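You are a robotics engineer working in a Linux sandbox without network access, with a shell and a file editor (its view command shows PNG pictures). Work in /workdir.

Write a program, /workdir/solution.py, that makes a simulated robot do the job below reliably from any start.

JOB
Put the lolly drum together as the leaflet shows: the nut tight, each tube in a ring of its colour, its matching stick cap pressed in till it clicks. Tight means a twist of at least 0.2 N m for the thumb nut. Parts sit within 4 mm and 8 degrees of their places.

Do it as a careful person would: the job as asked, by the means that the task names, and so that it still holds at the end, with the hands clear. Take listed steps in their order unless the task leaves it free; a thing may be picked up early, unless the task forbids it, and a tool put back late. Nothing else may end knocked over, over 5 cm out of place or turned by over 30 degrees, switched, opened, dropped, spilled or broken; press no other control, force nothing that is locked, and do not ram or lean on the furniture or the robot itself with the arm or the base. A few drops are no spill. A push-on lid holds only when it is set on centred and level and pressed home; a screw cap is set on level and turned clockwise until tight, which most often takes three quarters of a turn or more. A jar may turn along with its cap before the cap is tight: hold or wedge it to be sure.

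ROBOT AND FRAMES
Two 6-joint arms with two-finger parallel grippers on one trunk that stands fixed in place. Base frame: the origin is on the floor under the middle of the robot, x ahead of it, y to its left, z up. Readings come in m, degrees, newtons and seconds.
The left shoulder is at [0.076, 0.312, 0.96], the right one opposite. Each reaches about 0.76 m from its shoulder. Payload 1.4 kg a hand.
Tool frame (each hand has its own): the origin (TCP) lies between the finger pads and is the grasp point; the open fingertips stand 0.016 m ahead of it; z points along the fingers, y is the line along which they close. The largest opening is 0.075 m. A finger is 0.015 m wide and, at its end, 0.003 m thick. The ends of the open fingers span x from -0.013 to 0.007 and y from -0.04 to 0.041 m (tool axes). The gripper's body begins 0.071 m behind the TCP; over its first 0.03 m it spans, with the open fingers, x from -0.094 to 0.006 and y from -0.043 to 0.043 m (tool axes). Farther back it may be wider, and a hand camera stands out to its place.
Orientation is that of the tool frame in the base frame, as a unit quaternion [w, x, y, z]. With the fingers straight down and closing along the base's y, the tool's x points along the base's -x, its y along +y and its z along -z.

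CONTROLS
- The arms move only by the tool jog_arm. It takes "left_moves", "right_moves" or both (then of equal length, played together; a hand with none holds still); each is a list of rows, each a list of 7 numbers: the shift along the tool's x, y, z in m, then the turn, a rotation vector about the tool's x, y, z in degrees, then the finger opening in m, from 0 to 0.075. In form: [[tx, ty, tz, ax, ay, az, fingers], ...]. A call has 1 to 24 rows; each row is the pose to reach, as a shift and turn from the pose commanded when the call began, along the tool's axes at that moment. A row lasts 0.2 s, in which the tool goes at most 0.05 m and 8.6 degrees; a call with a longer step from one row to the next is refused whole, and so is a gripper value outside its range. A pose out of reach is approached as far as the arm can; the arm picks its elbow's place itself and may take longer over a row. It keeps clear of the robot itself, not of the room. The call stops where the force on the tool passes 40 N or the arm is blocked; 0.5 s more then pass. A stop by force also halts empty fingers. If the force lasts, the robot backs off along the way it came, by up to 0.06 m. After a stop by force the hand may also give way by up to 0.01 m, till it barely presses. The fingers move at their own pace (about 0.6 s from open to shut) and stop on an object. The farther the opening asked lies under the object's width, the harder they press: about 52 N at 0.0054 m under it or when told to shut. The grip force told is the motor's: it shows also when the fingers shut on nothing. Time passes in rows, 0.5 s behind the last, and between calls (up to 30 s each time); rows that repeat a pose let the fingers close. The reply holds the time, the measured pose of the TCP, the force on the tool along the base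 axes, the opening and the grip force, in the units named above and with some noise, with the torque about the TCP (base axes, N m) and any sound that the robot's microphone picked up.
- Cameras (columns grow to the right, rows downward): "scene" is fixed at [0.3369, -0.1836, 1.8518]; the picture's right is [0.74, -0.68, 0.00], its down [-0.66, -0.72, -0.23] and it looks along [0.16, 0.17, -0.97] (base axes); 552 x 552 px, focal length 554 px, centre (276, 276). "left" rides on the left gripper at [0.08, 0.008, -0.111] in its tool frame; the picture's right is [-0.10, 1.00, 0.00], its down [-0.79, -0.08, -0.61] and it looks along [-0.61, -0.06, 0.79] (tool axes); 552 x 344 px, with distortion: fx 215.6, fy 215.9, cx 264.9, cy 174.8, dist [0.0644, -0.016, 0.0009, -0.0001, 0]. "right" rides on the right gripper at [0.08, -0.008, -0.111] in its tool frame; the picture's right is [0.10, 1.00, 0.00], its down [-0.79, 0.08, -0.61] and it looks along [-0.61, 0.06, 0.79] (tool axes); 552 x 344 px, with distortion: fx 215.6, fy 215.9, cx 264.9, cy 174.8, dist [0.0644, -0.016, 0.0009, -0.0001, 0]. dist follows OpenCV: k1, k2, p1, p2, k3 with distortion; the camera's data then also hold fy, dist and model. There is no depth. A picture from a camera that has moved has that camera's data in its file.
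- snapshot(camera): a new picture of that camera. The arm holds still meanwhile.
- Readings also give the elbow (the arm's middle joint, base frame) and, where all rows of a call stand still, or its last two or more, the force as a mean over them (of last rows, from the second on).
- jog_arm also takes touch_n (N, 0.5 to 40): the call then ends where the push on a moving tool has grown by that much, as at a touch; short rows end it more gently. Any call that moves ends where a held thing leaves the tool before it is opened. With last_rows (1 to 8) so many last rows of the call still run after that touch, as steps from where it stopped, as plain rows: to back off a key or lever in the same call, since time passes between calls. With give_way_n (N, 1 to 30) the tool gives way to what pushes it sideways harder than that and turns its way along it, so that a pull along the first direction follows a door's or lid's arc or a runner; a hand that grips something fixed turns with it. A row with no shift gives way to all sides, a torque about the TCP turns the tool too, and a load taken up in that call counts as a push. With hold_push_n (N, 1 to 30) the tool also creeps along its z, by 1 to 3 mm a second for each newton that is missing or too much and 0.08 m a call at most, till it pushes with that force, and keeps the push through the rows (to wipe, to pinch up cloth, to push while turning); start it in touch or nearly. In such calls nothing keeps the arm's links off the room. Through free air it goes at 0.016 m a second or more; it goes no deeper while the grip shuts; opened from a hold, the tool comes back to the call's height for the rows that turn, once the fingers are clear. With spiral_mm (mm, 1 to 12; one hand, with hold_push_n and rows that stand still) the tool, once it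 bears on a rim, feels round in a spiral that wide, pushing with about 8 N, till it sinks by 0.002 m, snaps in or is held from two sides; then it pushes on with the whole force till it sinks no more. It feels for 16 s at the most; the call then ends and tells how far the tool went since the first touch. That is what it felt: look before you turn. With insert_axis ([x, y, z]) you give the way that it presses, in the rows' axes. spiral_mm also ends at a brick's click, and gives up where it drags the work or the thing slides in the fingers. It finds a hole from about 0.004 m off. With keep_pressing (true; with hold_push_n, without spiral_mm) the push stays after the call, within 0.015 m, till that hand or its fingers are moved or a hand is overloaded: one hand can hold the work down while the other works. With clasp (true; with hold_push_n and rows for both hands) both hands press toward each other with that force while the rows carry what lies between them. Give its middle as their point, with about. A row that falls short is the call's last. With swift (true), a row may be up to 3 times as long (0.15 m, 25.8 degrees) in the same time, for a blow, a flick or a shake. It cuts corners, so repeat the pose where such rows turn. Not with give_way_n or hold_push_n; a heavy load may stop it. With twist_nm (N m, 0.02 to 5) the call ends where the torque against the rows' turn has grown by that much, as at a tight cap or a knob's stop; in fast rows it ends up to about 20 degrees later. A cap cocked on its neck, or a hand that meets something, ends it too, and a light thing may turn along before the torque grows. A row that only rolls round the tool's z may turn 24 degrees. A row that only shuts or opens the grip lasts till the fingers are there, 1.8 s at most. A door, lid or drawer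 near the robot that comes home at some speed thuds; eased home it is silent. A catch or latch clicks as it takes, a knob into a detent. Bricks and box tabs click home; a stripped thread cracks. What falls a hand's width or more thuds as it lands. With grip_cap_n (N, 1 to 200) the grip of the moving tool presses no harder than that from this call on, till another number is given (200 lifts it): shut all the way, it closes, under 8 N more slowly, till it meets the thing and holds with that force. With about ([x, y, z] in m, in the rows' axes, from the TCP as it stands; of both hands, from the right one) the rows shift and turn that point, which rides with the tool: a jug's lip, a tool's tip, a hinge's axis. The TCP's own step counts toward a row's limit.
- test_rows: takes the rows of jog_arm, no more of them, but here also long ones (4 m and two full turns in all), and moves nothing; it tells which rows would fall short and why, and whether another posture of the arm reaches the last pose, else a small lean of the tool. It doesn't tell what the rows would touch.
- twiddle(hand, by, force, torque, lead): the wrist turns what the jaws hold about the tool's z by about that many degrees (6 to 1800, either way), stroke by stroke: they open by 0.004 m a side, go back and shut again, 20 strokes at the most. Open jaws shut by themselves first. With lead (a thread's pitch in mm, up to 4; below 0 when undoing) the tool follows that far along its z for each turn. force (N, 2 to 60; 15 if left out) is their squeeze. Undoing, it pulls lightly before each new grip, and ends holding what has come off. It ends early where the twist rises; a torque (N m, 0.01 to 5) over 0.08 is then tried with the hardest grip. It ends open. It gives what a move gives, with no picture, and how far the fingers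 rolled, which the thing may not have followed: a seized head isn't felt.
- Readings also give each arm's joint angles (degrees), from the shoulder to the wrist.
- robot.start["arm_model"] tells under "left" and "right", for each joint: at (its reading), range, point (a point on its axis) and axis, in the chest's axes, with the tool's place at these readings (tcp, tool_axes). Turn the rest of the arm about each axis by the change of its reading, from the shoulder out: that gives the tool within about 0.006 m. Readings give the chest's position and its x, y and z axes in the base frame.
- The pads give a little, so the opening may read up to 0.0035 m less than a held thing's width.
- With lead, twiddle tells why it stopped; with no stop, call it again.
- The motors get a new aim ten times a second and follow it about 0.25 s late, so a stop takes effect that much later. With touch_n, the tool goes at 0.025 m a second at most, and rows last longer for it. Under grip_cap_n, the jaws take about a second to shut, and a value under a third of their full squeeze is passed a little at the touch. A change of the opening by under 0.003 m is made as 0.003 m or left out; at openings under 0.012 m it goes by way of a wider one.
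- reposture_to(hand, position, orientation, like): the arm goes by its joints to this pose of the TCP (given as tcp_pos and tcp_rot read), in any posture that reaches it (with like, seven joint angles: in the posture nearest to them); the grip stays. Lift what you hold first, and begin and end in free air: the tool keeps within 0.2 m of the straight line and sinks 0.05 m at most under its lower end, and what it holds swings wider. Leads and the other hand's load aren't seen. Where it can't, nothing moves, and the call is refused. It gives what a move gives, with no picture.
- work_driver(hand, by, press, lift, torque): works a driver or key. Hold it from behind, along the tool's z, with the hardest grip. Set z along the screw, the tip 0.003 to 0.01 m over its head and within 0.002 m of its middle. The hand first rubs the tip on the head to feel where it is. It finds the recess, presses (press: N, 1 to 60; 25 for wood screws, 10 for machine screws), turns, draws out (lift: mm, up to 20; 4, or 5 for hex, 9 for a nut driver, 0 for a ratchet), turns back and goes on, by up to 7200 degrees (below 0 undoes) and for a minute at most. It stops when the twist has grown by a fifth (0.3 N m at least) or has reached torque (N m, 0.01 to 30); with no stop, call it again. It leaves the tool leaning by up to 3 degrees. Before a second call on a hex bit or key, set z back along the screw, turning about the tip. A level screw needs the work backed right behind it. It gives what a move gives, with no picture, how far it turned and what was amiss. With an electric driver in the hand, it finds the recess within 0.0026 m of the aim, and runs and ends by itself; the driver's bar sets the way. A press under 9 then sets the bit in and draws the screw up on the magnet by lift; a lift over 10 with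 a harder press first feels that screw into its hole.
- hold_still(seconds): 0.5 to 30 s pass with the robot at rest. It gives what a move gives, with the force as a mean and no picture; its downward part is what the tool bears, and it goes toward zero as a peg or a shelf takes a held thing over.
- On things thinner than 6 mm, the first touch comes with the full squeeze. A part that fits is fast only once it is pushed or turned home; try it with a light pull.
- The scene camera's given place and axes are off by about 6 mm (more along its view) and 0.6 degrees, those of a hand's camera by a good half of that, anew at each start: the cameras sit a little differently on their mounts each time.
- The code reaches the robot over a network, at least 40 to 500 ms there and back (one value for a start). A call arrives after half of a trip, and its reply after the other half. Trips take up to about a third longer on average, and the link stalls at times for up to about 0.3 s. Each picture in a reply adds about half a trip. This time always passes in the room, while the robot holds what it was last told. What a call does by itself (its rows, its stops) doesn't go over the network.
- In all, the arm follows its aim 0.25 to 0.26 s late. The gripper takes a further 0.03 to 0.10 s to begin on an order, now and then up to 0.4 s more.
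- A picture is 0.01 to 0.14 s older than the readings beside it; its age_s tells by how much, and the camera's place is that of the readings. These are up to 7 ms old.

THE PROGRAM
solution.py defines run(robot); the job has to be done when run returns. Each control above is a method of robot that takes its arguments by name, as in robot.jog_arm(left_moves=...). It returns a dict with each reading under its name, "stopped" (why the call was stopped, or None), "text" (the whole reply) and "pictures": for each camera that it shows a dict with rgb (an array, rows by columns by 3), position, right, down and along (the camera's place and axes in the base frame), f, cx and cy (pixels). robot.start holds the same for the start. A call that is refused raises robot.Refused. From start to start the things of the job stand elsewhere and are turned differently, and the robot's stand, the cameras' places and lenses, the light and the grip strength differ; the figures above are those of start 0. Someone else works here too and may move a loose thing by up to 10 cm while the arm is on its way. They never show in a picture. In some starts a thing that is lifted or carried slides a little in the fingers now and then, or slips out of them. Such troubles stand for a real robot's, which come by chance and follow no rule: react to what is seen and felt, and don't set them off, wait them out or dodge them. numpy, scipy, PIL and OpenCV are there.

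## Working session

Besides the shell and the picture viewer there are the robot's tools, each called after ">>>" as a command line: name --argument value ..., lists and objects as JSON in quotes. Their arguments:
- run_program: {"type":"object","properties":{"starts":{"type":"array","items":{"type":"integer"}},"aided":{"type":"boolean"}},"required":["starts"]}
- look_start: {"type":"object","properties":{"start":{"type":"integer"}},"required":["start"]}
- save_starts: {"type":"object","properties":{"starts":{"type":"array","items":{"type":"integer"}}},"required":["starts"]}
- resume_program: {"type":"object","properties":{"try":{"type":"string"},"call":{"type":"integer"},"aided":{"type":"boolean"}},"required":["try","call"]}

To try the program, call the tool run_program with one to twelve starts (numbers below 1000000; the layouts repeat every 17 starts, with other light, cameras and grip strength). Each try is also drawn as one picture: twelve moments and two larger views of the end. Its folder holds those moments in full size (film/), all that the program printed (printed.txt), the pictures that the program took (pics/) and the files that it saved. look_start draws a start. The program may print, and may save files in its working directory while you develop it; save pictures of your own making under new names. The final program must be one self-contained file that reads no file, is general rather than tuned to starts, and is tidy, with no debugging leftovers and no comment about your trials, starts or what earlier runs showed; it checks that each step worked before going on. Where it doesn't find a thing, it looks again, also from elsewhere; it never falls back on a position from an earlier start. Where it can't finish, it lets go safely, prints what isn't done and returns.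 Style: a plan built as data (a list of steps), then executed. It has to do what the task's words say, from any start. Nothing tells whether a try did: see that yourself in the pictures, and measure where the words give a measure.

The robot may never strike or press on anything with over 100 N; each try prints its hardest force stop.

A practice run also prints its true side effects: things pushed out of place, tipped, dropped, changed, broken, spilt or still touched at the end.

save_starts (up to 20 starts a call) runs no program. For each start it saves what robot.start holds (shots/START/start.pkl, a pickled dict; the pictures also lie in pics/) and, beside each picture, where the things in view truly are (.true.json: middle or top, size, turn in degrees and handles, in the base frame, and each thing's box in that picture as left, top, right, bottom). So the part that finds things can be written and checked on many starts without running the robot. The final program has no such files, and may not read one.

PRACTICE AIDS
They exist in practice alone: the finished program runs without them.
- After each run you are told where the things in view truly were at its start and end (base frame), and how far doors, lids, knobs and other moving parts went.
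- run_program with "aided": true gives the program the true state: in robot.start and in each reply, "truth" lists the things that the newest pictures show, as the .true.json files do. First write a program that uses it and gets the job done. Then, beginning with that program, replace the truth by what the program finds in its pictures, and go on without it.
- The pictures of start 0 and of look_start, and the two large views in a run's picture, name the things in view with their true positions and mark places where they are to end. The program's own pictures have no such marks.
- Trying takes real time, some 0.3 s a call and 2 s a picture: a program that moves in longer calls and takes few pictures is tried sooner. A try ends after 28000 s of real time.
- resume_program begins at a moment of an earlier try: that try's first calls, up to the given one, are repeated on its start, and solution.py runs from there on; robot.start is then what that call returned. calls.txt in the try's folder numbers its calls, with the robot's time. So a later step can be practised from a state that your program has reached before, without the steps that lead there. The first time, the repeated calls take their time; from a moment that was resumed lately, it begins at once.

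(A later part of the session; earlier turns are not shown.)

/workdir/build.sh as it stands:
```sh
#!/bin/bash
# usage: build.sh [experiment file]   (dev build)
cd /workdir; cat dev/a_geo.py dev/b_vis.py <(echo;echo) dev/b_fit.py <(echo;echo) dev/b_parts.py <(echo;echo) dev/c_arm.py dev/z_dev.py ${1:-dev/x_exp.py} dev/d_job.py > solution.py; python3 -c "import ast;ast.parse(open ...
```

```bash
cd /workdir && cat dev/c_arm.py; cat tmp/sum.py; cat tmp/lg.sh; ls runs | tail -20
```

```text
# ---------------------------------------------------------------- arms

SHOULDER, UPPER_ARM, FOREARM, FOREARM_BEND = 0.02, 0.264, 0.2522, 0.2402
WRIST, HAND, CRANK = 0.074, 0.1662, 0.044
STIFFNESS = np.array([80.0, 80.0, 80.0, 20.0, 10.0, 10.0])
STICTION = np.radians([0.2, 0.85, 0.4, 0.35, 0.3, 0.2])
JERKINESS = np.radians([0.08, 0.12, 0.25, 0.18, 0.15, 0.12])
WIDEST = 0.075
TCP, TIP = np.zeros(3), np.array([0.003, 0.0, 0.0157])

# The rim of a finger as its camera sees it, round the tip (tool x, outward from the opening, tool z).
FINGER = np.array([(-22.5, 1, -4.3), (-18.8, 1, 1.7), (-14.8, 1, 7.7), (-10.5, 1, 11.2), (-7.6, 1, 14.3), (-4.6, 1, 15.9),
                   (-0.3, 1, 16.1), (4.7, 1, 15.7), (7.7, 1.7, 9.2), (7.7, 2.5, 5.0), (7.7, 3.1, 1.6), (7.7, 3.9, -2.8),
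                   (7.7, 5, -8.0), (7.7, 6, -13.9), (7.7, 8.7, -21.0), (7.7, 11.8, -29.0)]) / 1000
FINGER_ROOT = np.array([(8, 27, -72), (8, 1, -72), (-90, 1, -72)]) / 1000

# Balls (tool x, y, z and radius) that enclose the camera, the gripper's body and the roots of the fingers.
HAND_BALLS = np.array([(80, 0, -111, 20), (45, 0, -130, 20), (-20, 0, -100, 28), (-5, 45, -70, 16), (-5, -45, -70, 16),
                       (-75, 30, -80, 20), (-75, -30, -80, 20), (-44, 0, -170, 40)]) / 1000
FINGER_BALLS = np.array([(0, 2, 8, 8), (0, 5, -20, 9), (-28, 3, -20, 9), (-5, 10, -45, 13), (-50, 5, -45, 11)]) / 1000


def tip_depth(tilt):
    """How far the fingertips reach below the TCP."""
    return -(attitude(0, tilt) @ TIP)[2]


def clearance(p, R, opening, posts):
    """How far the hand in a pose keeps from upright cylinders (x, y, radius, top)."""
    fingers = FINGER_BALLS + (0, opening / 2, 0, 0)
    balls = np.vstack([HAND_BALLS, fingers, fingers * (1, -1, 1, 1)])
    middles = p + balls[:, :3] @ R.T
    across = np.linalg.norm(middles[:, None, :2] - posts[:, :2], axis=2) - posts[:, 2]
    above = middles[:, 2:] - posts[:, 3]
    gap = np.hypot(np.maximum(across, 0), np.maximum(above, 0)) + np.minimum(np.maximum(across, above), 0)
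    return float(np.min(gap - balls[:, 3:]))


class Arm:
    """One arm, steered in joint space so that its stiction and sag can be made up for."""

    def __init__(self, robot, side):
        self.robot, self.side = robot, side
        self.sign = 1 if side == 'left' else -1
        axis = robot.start['arm_model'][side]['point']
        self.base = np.array(robot.start['chest position']) + (axis[0][0], axis[0][1], axis[1][2])
        self.heard = ''
        self.read(robot.start)
        self.aim = self.q.copy()
        self.grip = min(self.opening, WIDEST)
        self.lag = np.stack([np.zeros(6), STICTION], 1)
        self.lag_doubt = np.tile(np.diag(np.radians([0.2, 0.12]) ** 2), (6, 1, 1))
        self.droop = np.eye(3)
        self.mount = None
        self.load, self.source, self.weight = None, None, 0.0

    # Kinematics.

    def forward(self, q):
        swing, shoulder, elbow, pitch, yaw, roll = q
        out = level(np.degrees(swing))
        fore, lean = shoulder + elbow - FOREARM_BEND, np.pi - shoulder - elbow - pitch
        link, x0 = np.sin(lean) * out - np.cos(lean) * UP, -np.cos(lean) * out - np.sin(lean) * UP
        z = np.cos(yaw) * link + np.sin(yaw) * cross(UP, out)
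        x = np.cos(roll) * x0 + np.sin(roll) * cross(z, x0)
        p = (self.base + out * (SHOULDER + UPPER_ARM * np.sin(shoulder) + FOREARM * np.sin(fore))
             + UP * (UPPER_ARM * np.cos(shoulder) + FOREARM * np.cos(fore)) + WRIST * link + HAND * z + CRANK * x)
        return p, np.column_stack([x, cross(z, x), z])

    def inverse(self, p, R):
        """Joint angles for a pose, and the distance from shoulder to wrist."""
        x, z = R[:, 0], R[:, 2]
        w = p - CRANK * x - HAND * z - self.base
        swing = np.arctan2(w[1], w[0])
        out = level(np.degrees(swing))
        lean = np.arctan2(z @ out, -z[2])
        a, b = w @ out - WRIST * np.sin(lean) - SHOULDER, w[2] + WRIST * np.cos(lean)
        bend = np.arccos(np.clip((a * a + b * b - UPPER_ARM ** 2 - FOREARM ** 2) / (2 * UPPER_ARM * FOREARM), -1, 0.875))
        shoulder = np.arctan2(a, b) - np.arctan2(FOREARM * np.sin(bend), UPPER_ARM + FOREARM * np.cos(bend))
        elbow = bend + FOREARM_BEND
        x0 = -np.cos(lean) * out - np.sin(lean) * UP
        return np.array([swing, shoulder, elbow, np.pi - lean - shoulder - elbow, np.arcsin(z @ cross(UP, out)),
                         np.arctan2(x @ cross(z, x0), x @ x0)]), np.hypot(a, b)

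    def jacobian(self, q, point=TCP):
        p, R = self.forward(q)
        moved = [self.forward(q + e) for e in 1e-5 * np.eye(6)]
        return np.array([[*(a + B @ point - p - R @ point), *rotvec(B @ R.T)] for a, B in moved]).T / 1e-5

    def lean(self, p):
        """The turn from the tool's orientation as read to its true one, with the tool at p."""
        swing = rot_z(bearing(p - self.base))
        return swing @ self.droop @ swing.T

    def reaches(self, p, R, stretch=0.492):
        q, length = self.inverse(p, self.lean(p).T @ R)
        return 0.2 < length < stretch and np.all(np.abs(q[3:]) < np.radians([84, 80, 110]))

    # Readings.

    def read(self, reply):
        """Take the readings over; the finer TCP reading refines the joint angles."""
        side, sign = self.side, self.sign
        j = np.radians(reply[side + '_joint angles'])
        q = np.array([-sign * j[0], j[1], j[3], j[4], sign * (j[5] - np.pi / 2), -sign * j[6]])
        self.q = q + np.linalg.pinv(self.jacobian(q)[:3]) @ (reply[side + '_tcp_pos'] - self.forward(q)[0])
        self.p, self.R_read = self.forward(self.q)
        self.opening = reply[side + '_opening']
        self.force, self.torque = np.array(reply[side + '_contact_force']), np.array(reply[side + '_wrist_torque'])
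        self.heard += str(reply.get('heard') or '')
        self.reply = reply

    @property
    def R(self):
        return self.lean(self.p) @ self.R_read

    def at(self, point):
        return self.p + self.R @ point

    def local(self, point):
        return (point - self.p) @ self.R

    def placed(self, held):
        """A body given in tool axes, in base axes."""
        return Body(held.pieces, self.at(held.p), self.R @ held.R)

    def hold(self, body):
        """Take note that a body rides with the tool."""
        self.load = Body(body.pieces, self.local(body.p), self.R.T @ body.R)

    def slant(self):
        """The tool's tilt at which its load stands upright."""
        return np.degrees(np.arctan2(-self.load.R[0, 2], -self.load.R[2, 2]))

    # The hand's camera.

    def finger_rims(self, points=FINGER):
        return [self.p + ((points + (0, self.opening / 2, 0)) * (1, side, 1)) @ self.R.T for side in (-1, 1)]

    def view(self):
        """A picture from the hand, placed by the corrected pose, with the fingers masked."""
        view = View(self.robot.snapshot(camera=self.side)['pictures'][self.side])
        lean = self.lean(self.p)
        view.p, view.R = self.p + lean @ (view.p - self.p), lean @ view.R
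        if self.mount is None:
            self.mount = self.find_mount(view)
        view.p = view.p + self.R @ self.mount
        for rim in self.finger_rims(np.vstack([FINGER, FINGER_ROOT])):
            cv2.fillPoly(view.hidden, [np.rint(view.project(rim)).astype(np.int32)], 1.0)
        view.hidden[int(view.project(self.at((0, 0, -0.068))[None])[0, 1]):] = 1.0
        view.hidden = cv2.dilate(view.hidden, np.ones((7, 7), np.uint8))
        return view

    def find_mount(self, view):
        """How far the camera sits off its given place (tool axes), from where the open fingers show."""
        rims, normals = self.finger_rims(), []
        for rim in rims:
            pixels = view.project(rim)
            along = np.gradient(pixels, axis=0)
            normal = along[:, ::-1] * (1, -1) / np.linalg.norm(along, axis=1, keepdims=True)
            normals.append(normal * np.sign(np.sum(normal * (pixels - pixels.mean(0)))))
        rims, normals, best = np.vstack(rims), np.vstack(normals), np.zeros(3)
        for step, gap in ((0.0016, 2.0), (0.0004, 1.2), (0.0001, 1.0)):
            line = np.arange(-7, 8) * step
            shifts = best + np.stack(np.meshgrid(line, line, line), -1).reshape(-1, 3)
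            pixels = view.project(rims - (shifts @ self.R.T)[:, None])
            inside, outside = (view.sample(view.maps['bright'], pixels + s * gap * normals) for s in (-1, 1))
            score = np.mean((outside - inside) / (0.1 + outside[len(shifts) // 2] + inside[len(shifts) // 2]), 1)
            best = shifts[score.argmax()]
        if score.max() < 0.1:
            raise Trouble(f'the {self.side} camera does not show its fingers')
        return best

    def level_by(self, view, body, *more):
        """Learn how the tool leans from a body that stands level; the view and the bodies turn along."""
        turn, swing = between(body.R[:, 2], UP), rot_z(bearing(self.p - self.base))
        self.droop = swing.T @ turn @ swing @ self.droop
        for thing in (view, body, *more):
            thing.p, thing.R = self.p + turn @ (thing.p - self.p), turn @ thing.R

    # Motion.

    def split(self, start, end):
        """Joint aims from start to end, each within a row's length of the one before."""
        (a, A), (b, B) = self.forward(start), self.forward(end)
        if np.linalg.norm(b - a) < 0.047 and np.linalg.norm(rotvec(A.T @ B)) < 0.145:
            return [end]
        return self.split(start, (start + end) / 2) + self.split((start + end) / 2, end)

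    def send(self, aims, grips=None, **options):
        """Play joint aims as rows; False if the robot stopped early."""
        grips = [self.grip] * len(aims) if grips is None else grips
        rows, last = [], self.aim
        for aim, grip in zip(aims, grips):
            rows += [(step, grip) for step in self.split(last, aim)]
            last = aim
        for first in range(0, len(rows), 24):
            p, R = self.forward(self.aim)
            poses = [(*self.forward(aim), grip) for aim, grip in rows[first:first + 24]]
            moves = [[float(v) for v in (*((a - p) @ R), *np.degrees(rotvec(R.T @ B)), grip)] for a, B, grip in poses]
            self.read(self.robot.jog_arm(**{self.side + '_moves': moves}, **options))
            self.aim, self.grip = rows[first:first + 24][-1]
            if self.reply['stopped']:
                self.aim = self.q.copy()
                self.lag_doubt[:, 0, 0] += np.radians(0.3) ** 2
            if self.load is not None and self.opening < 0.005:
                raise Trouble(f'a part has slipped out of the {self.side} hand')
            if self.reply['stopped']:
                return False
        return True

    def follow(self, path, free=True, pull=None, **options):
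        """Go through joint angles: moving joints lead by their sag and stiction, the others by their sag alone."""
        aims, last, way = [], self.q, np.zeros(6)
        for q in path:
            moving = np.abs(q - last) > np.radians(0.025)
            way, last = np.where(moving, np.sign(q - last), way), np.where(moving, q, last)
            aims.append(q + self.lag[:, 0] + way * self.lag[:, 1])
            if pull is not None:
                aims[-1] += min(len(aims) / min(len(path), 3), 1) * pull @ self.jacobian(q)[:3] / STIFFNESS
        done = self.send(aims + aims[-1:], **options)
        if done and free:
            for j in np.flatnonzero(way):
                h, doubt = np.array([1.0, way[j]]), self.lag_doubt[j] + np.diag(np.radians([0.04, 0.01]) ** 2)
                gain = doubt @ h / (h @ doubt @ h + JERKINESS[j] ** 2)
                self.lag[j] += gain * np.clip(self.aim[j] - self.q[j] - h @ self.lag[j], -0.06, 0.06)
                self.lag[j, 1] = np.clip(self.lag[j, 1], 0.3 * STICTION[j], 2.5 * STICTION[j])
                self.lag_doubt[j] = doubt - np.outer(gain, h @ doubt)
        return done

    def line(self, poses, pace):
        """Joint angles along straight lines through poses, easing in and out."""
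        poses = [(self.p, self.R_read)] + [(p, self.lean(p).T @ R) for p, R in poses]
        legs = [(a, A, b - a, rotvec(A.T @ B)) for (a, A), (b, B) in zip(poses, poses[1:])]
        ends = np.cumsum([0] + [max(np.linalg.norm(d), np.linalg.norm(w) * 0.3, 1e-6) for _, _, d, w in legs])
        count = int(min(1.6 * ends[-1] / pace, ends[-1] / pace + 2)) + 1
        steps, path = np.cumsum([min(k + 1, count - k, 3) for k in range(count)]), []
        for s in ends[-1] * steps / steps[-1]:
            k = min(np.searchsorted(ends, s) - 1, len(legs) - 1)
            (a, A, d, w), part = legs[k], (s - ends[k]) / (ends[k + 1] - ends[k])
            path.append(self.inverse(a + part * d, A @ rot(part * w))[0])
        return path

    def move(self, p, R=None, via=(), pace=0.03, **options):
        return self.follow(self.line([*via, (p, self.R if R is None else R)], pace), **options)

    def travel(self, p, R, height):
        """Up to a height, across, and down to a pose."""
        over = [np.array([*spot[:2], max(spot[2], height)]) for spot in (self.p, p)]
        if not self.move(p, R, via=[(over[0], self.R), (over[1], R)]):
            raise Trouble(f'the {self.side} arm met something on its way')

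    def settle(self, goal, point=TCP, across=0.001, height=0.002, tries=8):
        """Bring a point that rides with the tool to the goal, with the shoulder and wrist joints alone."""
        for _ in range(tries):
            miss = goal - self.at(point)
            if flat(miss) < across and abs(miss[2]) < height:
                return True
            J, step = self.jacobian(self.q, point)[:3], np.zeros(6)
            step[[3, 4]] = np.linalg.solve(J[:2, [3, 4]], miss[:2])
            if abs(miss[2] - J[2] @ step) > 0.7 * height:
                step[[1, 3, 4]] = np.linalg.solve(J[:, [1, 3, 4]], miss)
            step[np.linalg.norm(J * step, axis=0) < 0.4 * across] = 0.0
            if np.abs(step).max() > np.radians(1.5):
                self.move(self.p + miss, pace=0.01)
            else:
                self.follow([self.q + step])
        return False

    def reach(self, goal, R, point=TCP, via=(), pace=0.03, **tolerances):
        self.move(goal - R @ point, R, via, pace)
        return self.settle(goal, point, **tolerances)

    def sinking(self, point):
        """The way that a point goes for each metre that the shoulder alone lets it down."""
        way = self.jacobian(self.q, point)[:3, 1]
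        return way / -way[2]

    def lower(self, depth, point):
        """Let a point down with the shoulder alone, which moves smoothly; gives how far it sank."""
        start, turn = self.at(point)[2], -depth / self.jacobian(self.q, point)[2, 1]
        self.follow([self.q + turn * part * np.eye(6)[1] for part in np.linspace(0, 1, int(depth / 0.003) + 2)[1:]], free=False)
        note('lowered', mm(depth), mm(start - self.at(point)[2]), self.force)  #DEV
        return start - self.at(point)[2]

    def relax(self):
        """Stop pushing: aim where the joints stand."""
        self.send([(self.aim + self.q + self.lag[:, 0]) / 2, self.q + self.lag[:, 0]])

    def carry(self, weight):
        """Allow for the weight (N) that the tool bears from now on."""
        sag, self.weight = self.jacobian(self.q)[2] * (weight - self.weight) / STIFFNESS, weight
        self.lag[:, 0] += sag
        self.lag_doubt[:, 0, 0] += (sag / 2) ** 2

    def bear(self, force, rows=4, point=TCP):
        """Push with a force (base axes) from where the tool stands."""
        give = self.jacobian(self.q, point)[:3].T @ force / STIFFNESS
        aim = self.q + self.lag[:, 0] + give + np.clip(give, -self.lag[:, 1], self.lag[:, 1])
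        return self.send([self.aim + (aim - self.aim) * k / rows for k in range(1, rows + 1)] + [aim] * 2)

    def fingers(self, opening, rows=1, **options):
        return self.send([self.aim] * rows, [opening] * rows, **options)


import sys,glob,re,numpy as np
def vec(s): return np.array([float(x) for x in s.split()])
for d in sorted(glob.glob(f'/workdir/runs/{sys.argv[1]}_start*'),key=lambda d:int(d.split('start')[1])):
    try: L=open(d+'/log.txt').read().split('\n')
    except: continue
    step='';ev=[];snap=[];f=None;sits=[];tsits=[];hand=[];tw=[];n=0;weak=[];land=0;gap=None
    how=''
    for l in L:
        m=re.search(r'\] how (\w)',l)
        if m: how=m[1]
        if 'from side' in l: ev.append(l[1:l.find(' ')]+':'+re.sub(' +',' ',l.split('] ',1)[1]))
        c=l[1:l.find(' ')]
        m=re.search(r'===== (\d+) (\S+)',l)
        if m: step=m[1]
        if 'TROUBLE' in l: ev.append(f'{c}/s{step}:'+l.split('TROUBLE ')[1][:26]+'@'+l.split('@ ')[-1][-44:])
        if 'STOP' in l: ev.append(f'{c}/s{step}:STOP '+re.sub(r'stopped in row|; the comm.*|\(|\)| hand|the ','',l.split('STOP ')[1])[:34])
        m=re.search(r'pressed (\d+)',l)
        if m: f=m[1]+how;n+=1
        if 'cap sits' in l: snap.append(f);sits.append(vec(re.search(r'sits \[([^\]]*)',l)[1])[2])
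        if 'tube sits' in l: tsits.append(vec(re.search(r'sits \[([^\]]*)',l)[1])[2])
        if 'EXTRA' in l and 'snap' not in l: ev.append(f'{c}/s{step}:'+l.split('EXTRA ')[1][:40])
        m=re.search(r'in hand \[([^\]]*)\] (\S+)',l)
        if m and np.linalg.norm(vec(m[1]))>4.5 and (not hand or hand[-1][0]!=step): hand.append((step,c,m[1].split(),m[2]))
        m=re.search(r'stroke (\d+).*\[([^\]]*)\]$',l)
        if m: tw.append((int(m[1]),vec(m[2])[2]))
        m=re.search(r'nut gap \[([^\]]*)',l)
        if m: gap=vec(m[1])[2]
        land+='landed' in l
    print('##',d.split('start')[1],'snaps',sum('snap' in l for l in L),'F',','.join(snap),'cap',*sits,'| tube',*tsits,'| landings',land,'| strokes',tw[-1][0]+1 if tw else 0,'tw',*[int(t[1]) for t in tw[-4:]],'gap',gap)
    if ev: print('    ',' ; '.join(ev))
    if hand: print('     slid',*[f"s{h[0]}@{h[1]}({','.join(h[2])};{h[3]})" for h in hand])
#!/bin/bash
# tmp/lg.sh RUN from to [pattern to drop]
cut -c1-${W:-200} /workdir/runs/$1/log.txt | awk -F'[][ ]' -v a=$2 -v b=$3 '$2>=a && $2<=b' | grep -v "STATE\|EXTRA" | grep -v "${4:-zzzz}" | sed 's/  */ /g'
016_start9
017_start9
018_start11
018_start12
018_start13
018_start14
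018_start15
018_start16
018_start17
018_start18
019_start11
019_start12
019_start13
019_start14
019_start16
019_start19
019_start20
019_start21
019_start22
019_start23
```

```bash
cd /workdir && ./build.sh && cp dev/d_job.py old/d_job_020.py && cp solution.py old/solution_020.py && cat dev/a_geo.py dev/b_vis.py dev/b_fit.py dev/b_parts.py
```

```text
unused in save_state {'keep'}
unused in trick {'job', 'name', 'arm'}
unused in dev_start {'SEED'}
unused in choose {'heading'}
unused in survey {'body'}
unused in take_nut {'h'}
never used load_state
from contextlib import suppress

import cv2
import numpy as np
from scipy.spatial.transform import Rotation

UP = np.array([0.0, 0.0, 1.0])


# ---------------------------------------------------------------- geometry

def rot(vector):
    return Rotation.from_rotvec(vector).as_matrix()


def rotvec(matrix):
    return Rotation.from_matrix(matrix).as_rotvec()


def rot_z(degrees):
    return rot(UP * np.radians(degrees))


def level(heading):
    """The horizontal unit vector of a heading in degrees."""
    return np.array([np.cos(np.radians(heading)), np.sin(np.radians(heading)), 0.0])


def bearing(vector):
    return np.degrees(np.arctan2(vector[1], vector[0]))


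def cross(a, b):
    return np.array([a[1] * b[2] - a[2] * b[1], a[2] * b[0] - a[0] * b[2], a[0] * b[1] - a[1] * b[0]])


def between(a, b):
    """The smallest rotation that takes unit vector a to b."""
    axis = cross(a, b)
    return rot(axis * np.arctan2(np.linalg.norm(axis), a @ b) / max(np.linalg.norm(axis), 1e-12))


def attitude(heading, tilt):
    """Tool orientation: fingers close level and lean from straight down by tilt toward the heading."""
    return rot_z(heading) @ rot([0, -np.radians(tilt), 0]) @ np.diag([-1.0, 1.0, -1.0])


def wrap(angle, period=360.0):
    return (angle + period / 2) % period - period / 2


def flat(vector):
    return float(np.hypot(vector[0], vector[1]))


def ramp(x, zero, one):
    return np.clip((x - zero) / (one - zero), 0.0, 1.0)


class Trouble(Exception):
    """A step did not work out."""


# ---------------------------------------------------------------- pictures

COLOURS = ('red', 'green', 'orange')
TABLE_TINT = np.array([0.76, 1.18, 1.06])


class View:
    """A picture with its camera, and maps of how much each pixel looks like each paint."""

    def __init__(self, picture):
        u, _, vt = np.linalg.svd(np.column_stack([picture['right'], picture['down'], picture['along']]))
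        self.R, self.p = u @ vt, np.array(picture['position'], float)
        self.f = np.array([picture['f'], picture.get('fy', picture['f'])])
        self.c = np.array([picture['cx'], picture['cy']]) - 0.5
        self.dist = np.array(picture.get('dist', np.zeros(5)), float)
        rgb = np.asarray(picture['rgb'], np.float32) / 255
        self.size = np.array(rgb.shape[1::-1])
        self.hidden = np.zeros(rgb.shape[:2], np.float32)
        hue, sat, val = cv2.split(cv2.cvtColor(cv2.blur(rgb, (5, 5)), cv2.COLOR_RGB2HSV))
        table = (hue > 135) & (hue < 200) & (sat > 0.25) & (val > 0.15) & (rgb[..., 1] > 0.1)
        if table.mean() > 0.02:
            tint = np.median(rgb[table] / rgb[table].mean(1, keepdims=True), 0)
            rgb = rgb * np.clip((TABLE_TINT / tint) ** 0.7, 0.85, 1.18).astype(np.float32)
        self.rgb = rgb
        hue, sat, val = cv2.split(cv2.cvtColor(cv2.GaussianBlur(rgb, (0, 0), 0.7), cv2.COLOR_RGB2HSV))
        hue = (hue + 60) % 360 - 60
        lit = ramp(sat * val, 0.08, 0.2)
        self.maps = {
            'red': lit * ramp(sat, 0.25, 0.6) * ramp(hue, 22, 8) * ramp(hue, -35, -20),
            'orange': lit * ramp(sat, 0.25, 0.6) * ramp(hue, 8, 18) * ramp(hue, 46, 26),
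            'green': lit * ramp(sat, 0.2, 0.5) * ramp(hue, 70, 100) * ramp(hue, 165, 145),
            'blue': lit * ramp(sat, 0.45, 0.7) * ramp(hue, 185, 197) * ramp(hue, 235, 220),
            'dark': ramp(val, 0.36, 0.14) * (1 - ramp(sat * val, 0.08, 0.16)),
            'steel': ramp(sat, 0.4, 0.15) * ramp(val, 0.15, 0.3),
            'table': ramp(sat, 0.15, 0.3) * ramp(hue, 145, 160) * ramp(hue, 200, 188),
            'bright': val}
        self.maps['pure orange'] = self.maps['orange'] * (0.3 + 1.4 * sat ** 2)
        self.maps['painted'] = np.max([self.maps[colour] for colour in COLOURS], 0)

    def distort(self, xy):
        k1, k2, p1, p2, k3 = self.dist
        x, y = xy[..., 0], xy[..., 1]
        r2 = np.minimum(x * x + y * y, 3.5)
        k = 1 + r2 * (k1 + r2 * (k2 + r2 * k3))
        return np.stack([x * k + 2 * p1 * x * y + p2 * (r2 + 2 * x * x),
                         y * k + p1 * (r2 + 2 * y * y) + 2 * p2 * x * y], -1)

    def project(self, points):
        q = (points - self.p) @ self.R
        return self.distort(q[..., :2] / np.maximum(q[..., 2:], 1e-3)) * self.f + self.c

    def rays(self, pixels):
        want = (pixels - self.c) / self.f
        xy = want.copy()
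        for _ in range(6):
            xy += want - self.distort(xy)
        return np.concatenate([xy, np.ones_like(xy[..., :1])], -1) @ self.R.T

    def shows(self, pixels, margin=3):
        inside = np.all((pixels > margin) & (pixels < self.size - 1 - margin), -1)
        return inside & (self.sample(self.hidden, pixels) < 0.5)

    @staticmethod
    def sample(image, pixels):
        xy = np.clip(pixels, -1e4, 1e4).astype(np.float32)
        values = cv2.remap(image, xy.reshape(len(xy), -1, 2), None, cv2.INTER_LINEAR, borderMode=cv2.BORDER_REPLICATE)
        return values.reshape(xy.shape[:-1] + image.shape[2:])

    def paint(self, name, points):
        return self.sample(self.maps[name], self.project(points))
class Body:
    """Upright cylinders (x, y, radius, foot, top, paint) that move as one."""

    def __init__(self, pieces, p, R=np.eye(3)):
        self.pieces, self.p, self.R = pieces, np.array(p, float), R
        self.seen, self.support = 0, 0.0

    def at(self, local):
        return self.p + np.asarray(local) @ self.R.T

    def moved(self, shift):
        return Body(self.pieces, self.p + shift, self.R)

    def turned(self, turn, pivot=0.0):
        """The body, turned about the point of its axis at the height of pivot."""
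        return Body(self.pieces, self.at(pivot * UP) - turn @ self.R @ (pivot * UP), turn @ self.R)

    @property
    def yaw(self):
        return np.degrees(np.arctan2(self.R[1, 0], self.R[0, 0]))

    @property
    def tilt(self):
        return np.degrees(np.arccos(min(self.R[2, 2], 1.0)))

    def depths(self, origin, rays):
        """How far along each ray each piece is met (inf where it is missed)."""
        x, y, r, z0, z1 = np.array([piece[:5] for piece in self.pieces]).T
        o, d = (origin - self.p) @ self.R, rays @ self.R
        dx, dy, dz = (d[:, k:k + 1] for k in range(3))
        ox, oy, dz = o[0] - x, o[1] - y, dz + 1e-12
        a, b = dx * dx + dy * dy + 1e-12, ox * dx + oy * dy
        square = b * b - a * (ox * ox + oy * oy - r * r)
        root = np.sqrt(np.maximum(square, 0))
        ta, tb = (z0 - o[2]) / dz, (z1 - o[2]) / dz
        near = np.maximum((-b - root) / a, np.minimum(ta, tb))
        far = np.minimum((-b + root) / a, np.maximum(ta, tb))
        return np.where((square > 0) & (near <= far) & (near > 0), near, np.inf)

    def outline(self, view, others=(), spacing=2.5):
        """Visible edge points: body coordinates, picture normals, paints inside and outside."""
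        eye = (view.p - self.p) @ self.R
        points, tangents, outward, owner = [], [], [], []
        for k, (x, y, r, z0, z1, paint) in enumerate(self.pieces):
            if paint == 'blind':
                continue
            step = spacing * np.linalg.norm(eye - (x, y, z1)) / view.f[0]
            a = np.linspace(0, 2 * np.pi, int(np.clip(2 * np.pi * r / step, 12, 160)), endpoint=False)
            radial = np.stack([np.cos(a), np.sin(a), 0 * a], -1)
            for z in ([z1] if z1 - z0 < 5e-4 else [z0, z1]):
                points.append((x, y, z) + r * radial)
                tangents.append(np.cross(UP, radial))
                outward.append(radial)
                owner.append(np.full(len(a), k))
            gap = np.hypot(eye[0] - x, eye[1] - y)
            count = int(min((z1 - z0) * gap / np.linalg.norm(eye - (x, y, z1)) / step, 30))
            if count and gap > r:
                z = z0 + (np.arange(count) + 0.5) * (z1 - z0) / count
                for sign in (-1, 1):
                    a = np.arctan2(eye[1] - y, eye[0] - x) + sign * np.arccos(r / gap)
                    side = np.array([np.cos(a), np.sin(a), 0])
                    points.append((x, y, 0) + r * side + np.outer(z, UP))
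                    tangents.append(np.tile(UP, (count, 1)))
                    outward.append(np.tile(side, (count, 1)))
                    owner.append(np.full(count, k))
        points, tangents, outward, owner = map(np.concatenate, (points, tangents, outward, owner))
        pixels = view.project(self.at(points))
        depth = (self.at(points) - view.p) @ view.R[:, 2]
        along = view.project(self.at(points + 1e-4 * tangents)) - pixels
        normals = along[:, ::-1] * (1, -1) / (np.linalg.norm(along, axis=1, keepdims=True) + 1e-9)
        away = view.project(self.at(points + 1e-4 * outward)) - pixels
        normals *= np.where(np.sum(normals * away, 1, keepdims=True) < 0, -1, 1)
        bodies = [self, *others]
        paints = np.array([piece[5] for body in bodies for piece in body.pieces] + ['none'])

        def met(offset):
            rays = view.rays(pixels + offset * normals)
            table = np.hstack([body.depths(view.p, rays) for body in bodies] + [np.full((len(rays), 1), 99.0)])
            return table.argmin(1), table.min(1)
        (inner, _), (outer, outer_depth) = met(-0.6), met(0.6)
        keep = view.shows(pixels) & (depth > 0.02) & (inner == owner) & (outer != owner)
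        keep &= (outer_depth > depth - 0.004) & (paints[inner] != paints[outer])
        self.owner = owner[keep]  #DEV
        return points[keep], normals[keep], paints[inner][keep], paints[outer][keep]


def contrast(view, pixels, inner, outer):
    """For pixels across edges: a value that falls where the expected edge is, and whether there is one."""
    out = np.zeros(pixels.shape[:2], np.float32)
    known = np.zeros(len(pixels), bool)
    cues = [(inner == 'bore', 'bright', -2)]
    cues += [(side == paint.split()[-1], paint, sign) for side, sign in ((inner, 1), (outer, -1))
             for paint in ('red', 'green', 'pure orange', 'dark')]
    cues += [(inner == 'shiny', 'bright', 2), (outer == 'shiny', 'bright', -2)]
    for pick, paint, sign in cues:
        pick = pick & ~known
        if pick.any():
            out[pick] = sign * view.sample(view.maps[paint], pixels[pick])
            known |= pick
    return out, known


def find_edges(view, pixels, normals, inner, outer, reach):
    """Where the edge truly lies along each normal (pixels), and how plain it is."""
    steps = np.arange(-reach - 3, reach + 3.1, 0.5)
    path = pixels[:, None] + steps[:, None] * normals[:, None]
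    rgb = view.sample(view.rgb, path)
    value, known = contrast(view, path, inner, outer)
    change = 3.2 * np.linalg.norm(rgb[:, 4:-8] - rgb[:, 8:-4], axis=2)
    fall = value[:, 3:-9] - value[:, 9:-3]
    response = np.where(known[:, None], np.maximum(fall, 0) * np.sqrt(np.minimum(change, 1.5) + 0.1), change)
    offsets = steps[6:-6]
    response *= view.sample(view.hidden, path[:, 6:-6]) < 0.5
    best = np.argmax(np.minimum(response, 0.3 + 0.2 * response) * (1 - 0.3 * (offsets / reach) ** 2), 1)
    rows = np.arange(len(pixels))
    window = rgb[rows[:, None], best[:, None] + np.arange(1, 12)]
    way = window[:, 0] - window[:, -1]
    slope = np.maximum(np.einsum('nkc,nc->nk', window[:, :-2] - window[:, 2:], way), 0) ** 2 + 1e-15
    return offsets[best] + slope @ np.arange(-2, 2.1, 0.5) / slope.sum(1), ramp(response[rows, best], 0.05, 0.25)


def shift_onto(view, body, others, reach):
    """Slide the body across the picture to where its outline matches best."""
    points, normals, inner, outer = body.outline(view, others, spacing=5)
    if len(points) < 8:
        return
    pixels = view.project(body.at(points))
    line = np.arange(-reach, reach + 1, 2.0)
    shifts = np.stack(np.meshgrid(line, line), -1).reshape(-1, 2)
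    a, b = ((pixels + s * normals)[:, None] + shifts for s in (-2.5, 2.5))
    (inside, known), (outside, _) = contrast(view, a, inner, outer), contrast(view, b, inner, outer)
    change = 1.6 * np.linalg.norm(view.sample(view.rgb, a) - view.sample(view.rgb, b), axis=2)
    score = np.where(known[:, None], np.clip(inside - outside, -0.3, 0.6), np.minimum(change, 0.3))
    score = np.mean(score * view.shows(b), 0)
    best = shifts[np.argmax(score * (1 - 0.15 * np.sum(shifts ** 2, 1) / reach ** 2))]
    middle = body.at(points.mean(0))
    ray = view.rays(view.project(middle) + best)
    body.p = body.p + view.p + ray * np.linalg.norm(middle - view.p) / np.linalg.norm(ray) - middle


def fit(view, body, others=(), slide=0, reaches=(6, 4, 2.5, 2), shift=(0.02, 0.02, 0.02), turn=(5, 5, 10), pivot=0.0):
    """The body, moved to match the picture.

    Its axis at the height of pivot may be off by shift (m), and the body by turn (degrees); both are given for the
    level line of sight, the level line across it and the upright. Slide and reaches (pixels) say how far to search.
    """
    pivot = pivot * UP
    p0, R0, body = body.at(pivot), body.R, body.moved(0.0)
    axes = np.kron(np.eye(2), rot_z(bearing(p0 - view.p)))
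    prior = axes @ np.diag(1 / np.array([*shift, *np.radians(turn)]) ** 2) @ axes.T
    if slide:
        shift_onto(view, body, others, slide)
    for reach in reaches:
        points, normals, inner, outer = body.outline(view, others)
        if len(points) < 8:
            return body
        pixels = view.project(body.at(points))
        offset, weight = find_edges(view, pixels, normals, inner, outer, reach)
        target = np.sum(pixels * normals, 1) + offset
        for scale in (reach, reach / 2, reach / 3):
            world, centre = body.at(points), body.at(pivot)
            across = np.sum(view.project(world) * normals, 1)
            slope = np.stack([np.sum(view.project(world + e) * normals, 1) - across for e in 1e-5 * np.eye(3)], 1) / 1e-5
            J = np.hstack([slope, np.cross(world - centre, slope)])
            miss = target - across
            w = weight / (1 + (miss / scale) ** 2) ** 2 / 1.5 ** 2
            drift = np.concatenate([centre - p0, rotvec(body.R @ R0.T)])
            step = np.linalg.solve(J.T @ (J * w[:, None]) + prior, J.T @ (w * miss) - prior @ drift)
            body.R = rot(step[3:]) @ body.R
            body.p = centre + step[:3] - body.R @ pivot
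        miss = miss - J @ step
    good = (weight > 0.3) & (np.abs(miss) < 1.0)
    body.seen, body.support = int(good.sum()), good.mean()
    body.dbg = (points, normals, inner, outer, target, weight, miss)  #DEV
    body.spread = np.sqrt(np.diag(np.linalg.inv(J.T @ (J * w[:, None]) + prior)))  #DEV
    return body


def locate(view, guesses, others=(), least=0.5, slide=0, **options):
    """Where a thing stands: the first guess is fitted, and if that matches poorly, all are, searching wider."""
    found = fit(view, guesses[0], others, slide=slide, **options)
    if found.support < least + 0.15:
        wider = {**options, 'slide': max(slide, 24), 'reaches': (10, 8, 6, 4, 2.5, 2)}
        found = max([found] + [fit(view, guess, others, **wider) for guess in guesses], key=lambda body: body.support)
    if found.support < least or found.seen < 10:
        raise Trouble('a thing does not show where it was expected')
    return found
# ---------------------------------------------------------------- parts (origin: middle of the foot)

TABLE, WHOLE_TABLE = 0.72, ((0.37, 0.80), (-0.45, 0.50))
DRUM_RADIUS, RIM, STUD_TOP = 0.0974, 0.0923, 0.134
PLATE_TOP, HUB_TOP = 0.004, 0.028
TUBE_LENGTH, COLLAR = 0.092, 0.0714
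CAP_LENGTH, FLANGE, PLUG = 0.083, 0.0563, 0.046
NUT_HEIGHT = 0.016
SKIN = 1e-4
MIDDLE = np.zeros(3)

RINGS = [(0.066 * level(60 * k), COLOURS[k % 3]) for k in range(6)]
TUBE_SLOTS = [np.array([(k % 3 - 1) * 0.064, (0.5 - k // 3) * 0.064, 0.008]) for k in range(6)]
CAP_SLOTS = [np.array([(k % 3 - 1) * 0.054, (0.5 - k // 3) * 0.056, 0.010]) for k in range(6)]

DRUM = [(0, 0, DRUM_RADIUS, RIM - 0.003, RIM, 'shiny'), (0, 0, 0.0908, RIM, RIM + SKIN, 'inside'),
        (0, 0, 0.0032, 0.121, STUD_TOP, 'stud')]
PLATE = [(0, 0, 0.097, PLATE_TOP - SKIN, PLATE_TOP, 'steel'), (0, 0, 0.019, PLATE_TOP, HUB_TOP, 'hub'),
         (0, 0, 0.0043, HUB_TOP, HUB_TOP + SKIN, 'bore')]
PLATE += [(*spot[:2], radius, PLATE_TOP, PLATE_TOP + k * SKIN, paint) for spot, colour in RINGS
          for k, radius, paint in ((1, 0.0235, colour), (2, 0.0153, 'hole'))]
NUT = [(0, 0, 0.015, 0.007, NUT_HEIGHT, 'dark'), (0, 0, 0.0042, NUT_HEIGHT, NUT_HEIGHT + SKIN, 'bore'),
       (0, 0, 0.01, 0, 0.007, 'blind')]


def tube(colour, foot=MIDDLE, sunk=0.0):
    """A tube's pieces, without the length that is sunk in a hole."""
    x, y, z = foot
    pieces = [(x, y, 0.017, z + COLLAR, z + TUBE_LENGTH, colour), (x, y, 0.013, z + max(sunk, 0.004), z + COLLAR, 'steel tube'),
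              (x, y, 0.01015, z + TUBE_LENGTH, z + TUBE_LENGTH + SKIN, 'bore')]
    return pieces if sunk else pieces + [(x, y, 0.0095, z, z + 0.004, 'steel tube')]


def cap(colour, foot=MIDDLE, sunk=0.0):
    """A cap's pieces, without the length that is sunk in a hole."""
    x, y, z = foot
    pieces = [(x, y, 0.0153, z + FLANGE - 0.003, z + FLANGE, colour), (x, y, 0.0062, z + FLANGE, z + CAP_LENGTH - 0.0022, colour),
              (x, y, 0.004, z + CAP_LENGTH - 0.0022, z + CAP_LENGTH, colour)]
    return pieces if sunk else pieces + [(x, y, 0.0086, z + PLUG, z + FLANGE - 0.003, colour), (x, y, 0.0027, z + 0.0008, z + PLUG, colour)]


def circle(middle, radius, count=24):
    return np.asarray(middle) + radius * np.array([level(a) for a in np.arange(count) * 360 / count])


def colour_at(view, middle, radius):
    """The paint of a level ring."""
    return max(COLOURS, key=lambda colour: view.paint(colour, circle(middle, radius)).mean())


def label_yaw(view, drum):
    """The drum's yaw from its two blue labels, whose middles lie across the key of the post."""
    turns = np.arange(-180, 180, 0.25)
    ring = circle((0, 0, 0), 1.0, len(turns)) @ rot_z(-180).T
    pixels = view.project(drum.at(0.093 * ring[:, None] + np.outer(np.arange(0.032, 0.069, 0.003), UP)))
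    shown = view.shows(pixels) & (ring @ ((view.p - drum.p) @ drum.R) > 0.123)[:, None]
    blue = np.sum(view.sample(view.maps['blue'], pixels) * shown, 1) / np.maximum(shown.sum(1), 1)
    evidence = (shown.sum(1) > 4) * (blue - 0.35)
    yaws = np.arange(-90, 90, 0.25)
    scores = (np.abs(wrap(turns - yaws[:, None] - 90, 180)) < 60) @ evidence
    if scores.max() < 8:
        raise Trouble("the drum's label does not show")
    return drum.yaw + yaws[scores.argmax()]


# Things are found from above by circles (paint, middle, radius, weight) at one height.
DRUM_MARKS = [('steel', MIDDLE, 0.094, 0.5), ('steel', MIDDLE, 0.06, 0.5), ('table', MIDDLE, 0.08, -1), ('steel', MIDDLE, 0.108, -0.5),
              ('painted', MIDDLE, 0.066, -1), ('bright', MIDDLE, 0.094, 1), ('bright', MIDDLE, 0.102, -1)]
NUT_MARKS = [('table', MIDDLE, 0.024, 1), ('table', MIDDLE, 0.008, -1), ('painted', MIDDLE, 0.008, -1),
             ('bright', MIDDLE, 0.024, 1), ('bright', MIDDLE, 0.009, -1)]
RING_MARK = ((0.0195, 1), (0.006, -0.5), (0.031, -0.5))
TUBE_MARK = ((0.0135, 1), (0.003, -0.33), (0.025, -0.67))
CAP_MARK = ((0.011, 0.5), (0.003, 0.5), (0.023, -1))


def marks(spots, mark):
    return [(paint, spot, radius, weight / len(spots)) for spot, paint in spots for radius, weight in mark]


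def search(view, marks, height, taken, yaws, zone, cell=0.002):
    """The best place on the table for a pattern, outside the circles taken: middle, yaw and score."""
    border = int(0.12 / cell)
    x, y = np.meshgrid(*(np.arange(low - border * cell, high + border * cell, cell) for low, high in zone), indexing='ij')
    pixels = view.project(np.stack([x, y, np.full_like(x, TABLE + height)], -1))
    shown, rings = view.shows(pixels), {}
    for paint, radius in {(mark[0], mark[2]) for mark in marks}:
        span = np.arange(-int(radius / cell) - 2, int(radius / cell) + 3)
        kernel = ramp(np.abs(np.hypot(*np.meshgrid(span, span)) - radius / cell), 1.5, 0.5)
        rings[paint, radius] = cv2.filter2D(view.sample(view.maps[paint], pixels) * shown, -1, kernel / kernel.sum())
    x, y = x[border:-border, border:-border], y[border:-border, border:-border]
    barred = sum((np.hypot(x - p[0], y - p[1]) < radius for p, radius in taken), np.zeros(x.shape, np.float32))
    best = (None, 0.0, -np.inf)
    for yaw in yaws:
        score = -9 * barred
        for paint, middle, radius, weight in marks:
            i, j = border + np.rint(rot_z(yaw) @ middle / cell).astype(int)[:2]
            score += weight * rings[paint, radius][i:i + x.shape[0], j:j + x.shape[1]]
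        if score.max() > best[2]:
            best = (np.array([x.flat[score.argmax()], y.flat[score.argmax()], TABLE]), yaw, score.max())
    return best
```

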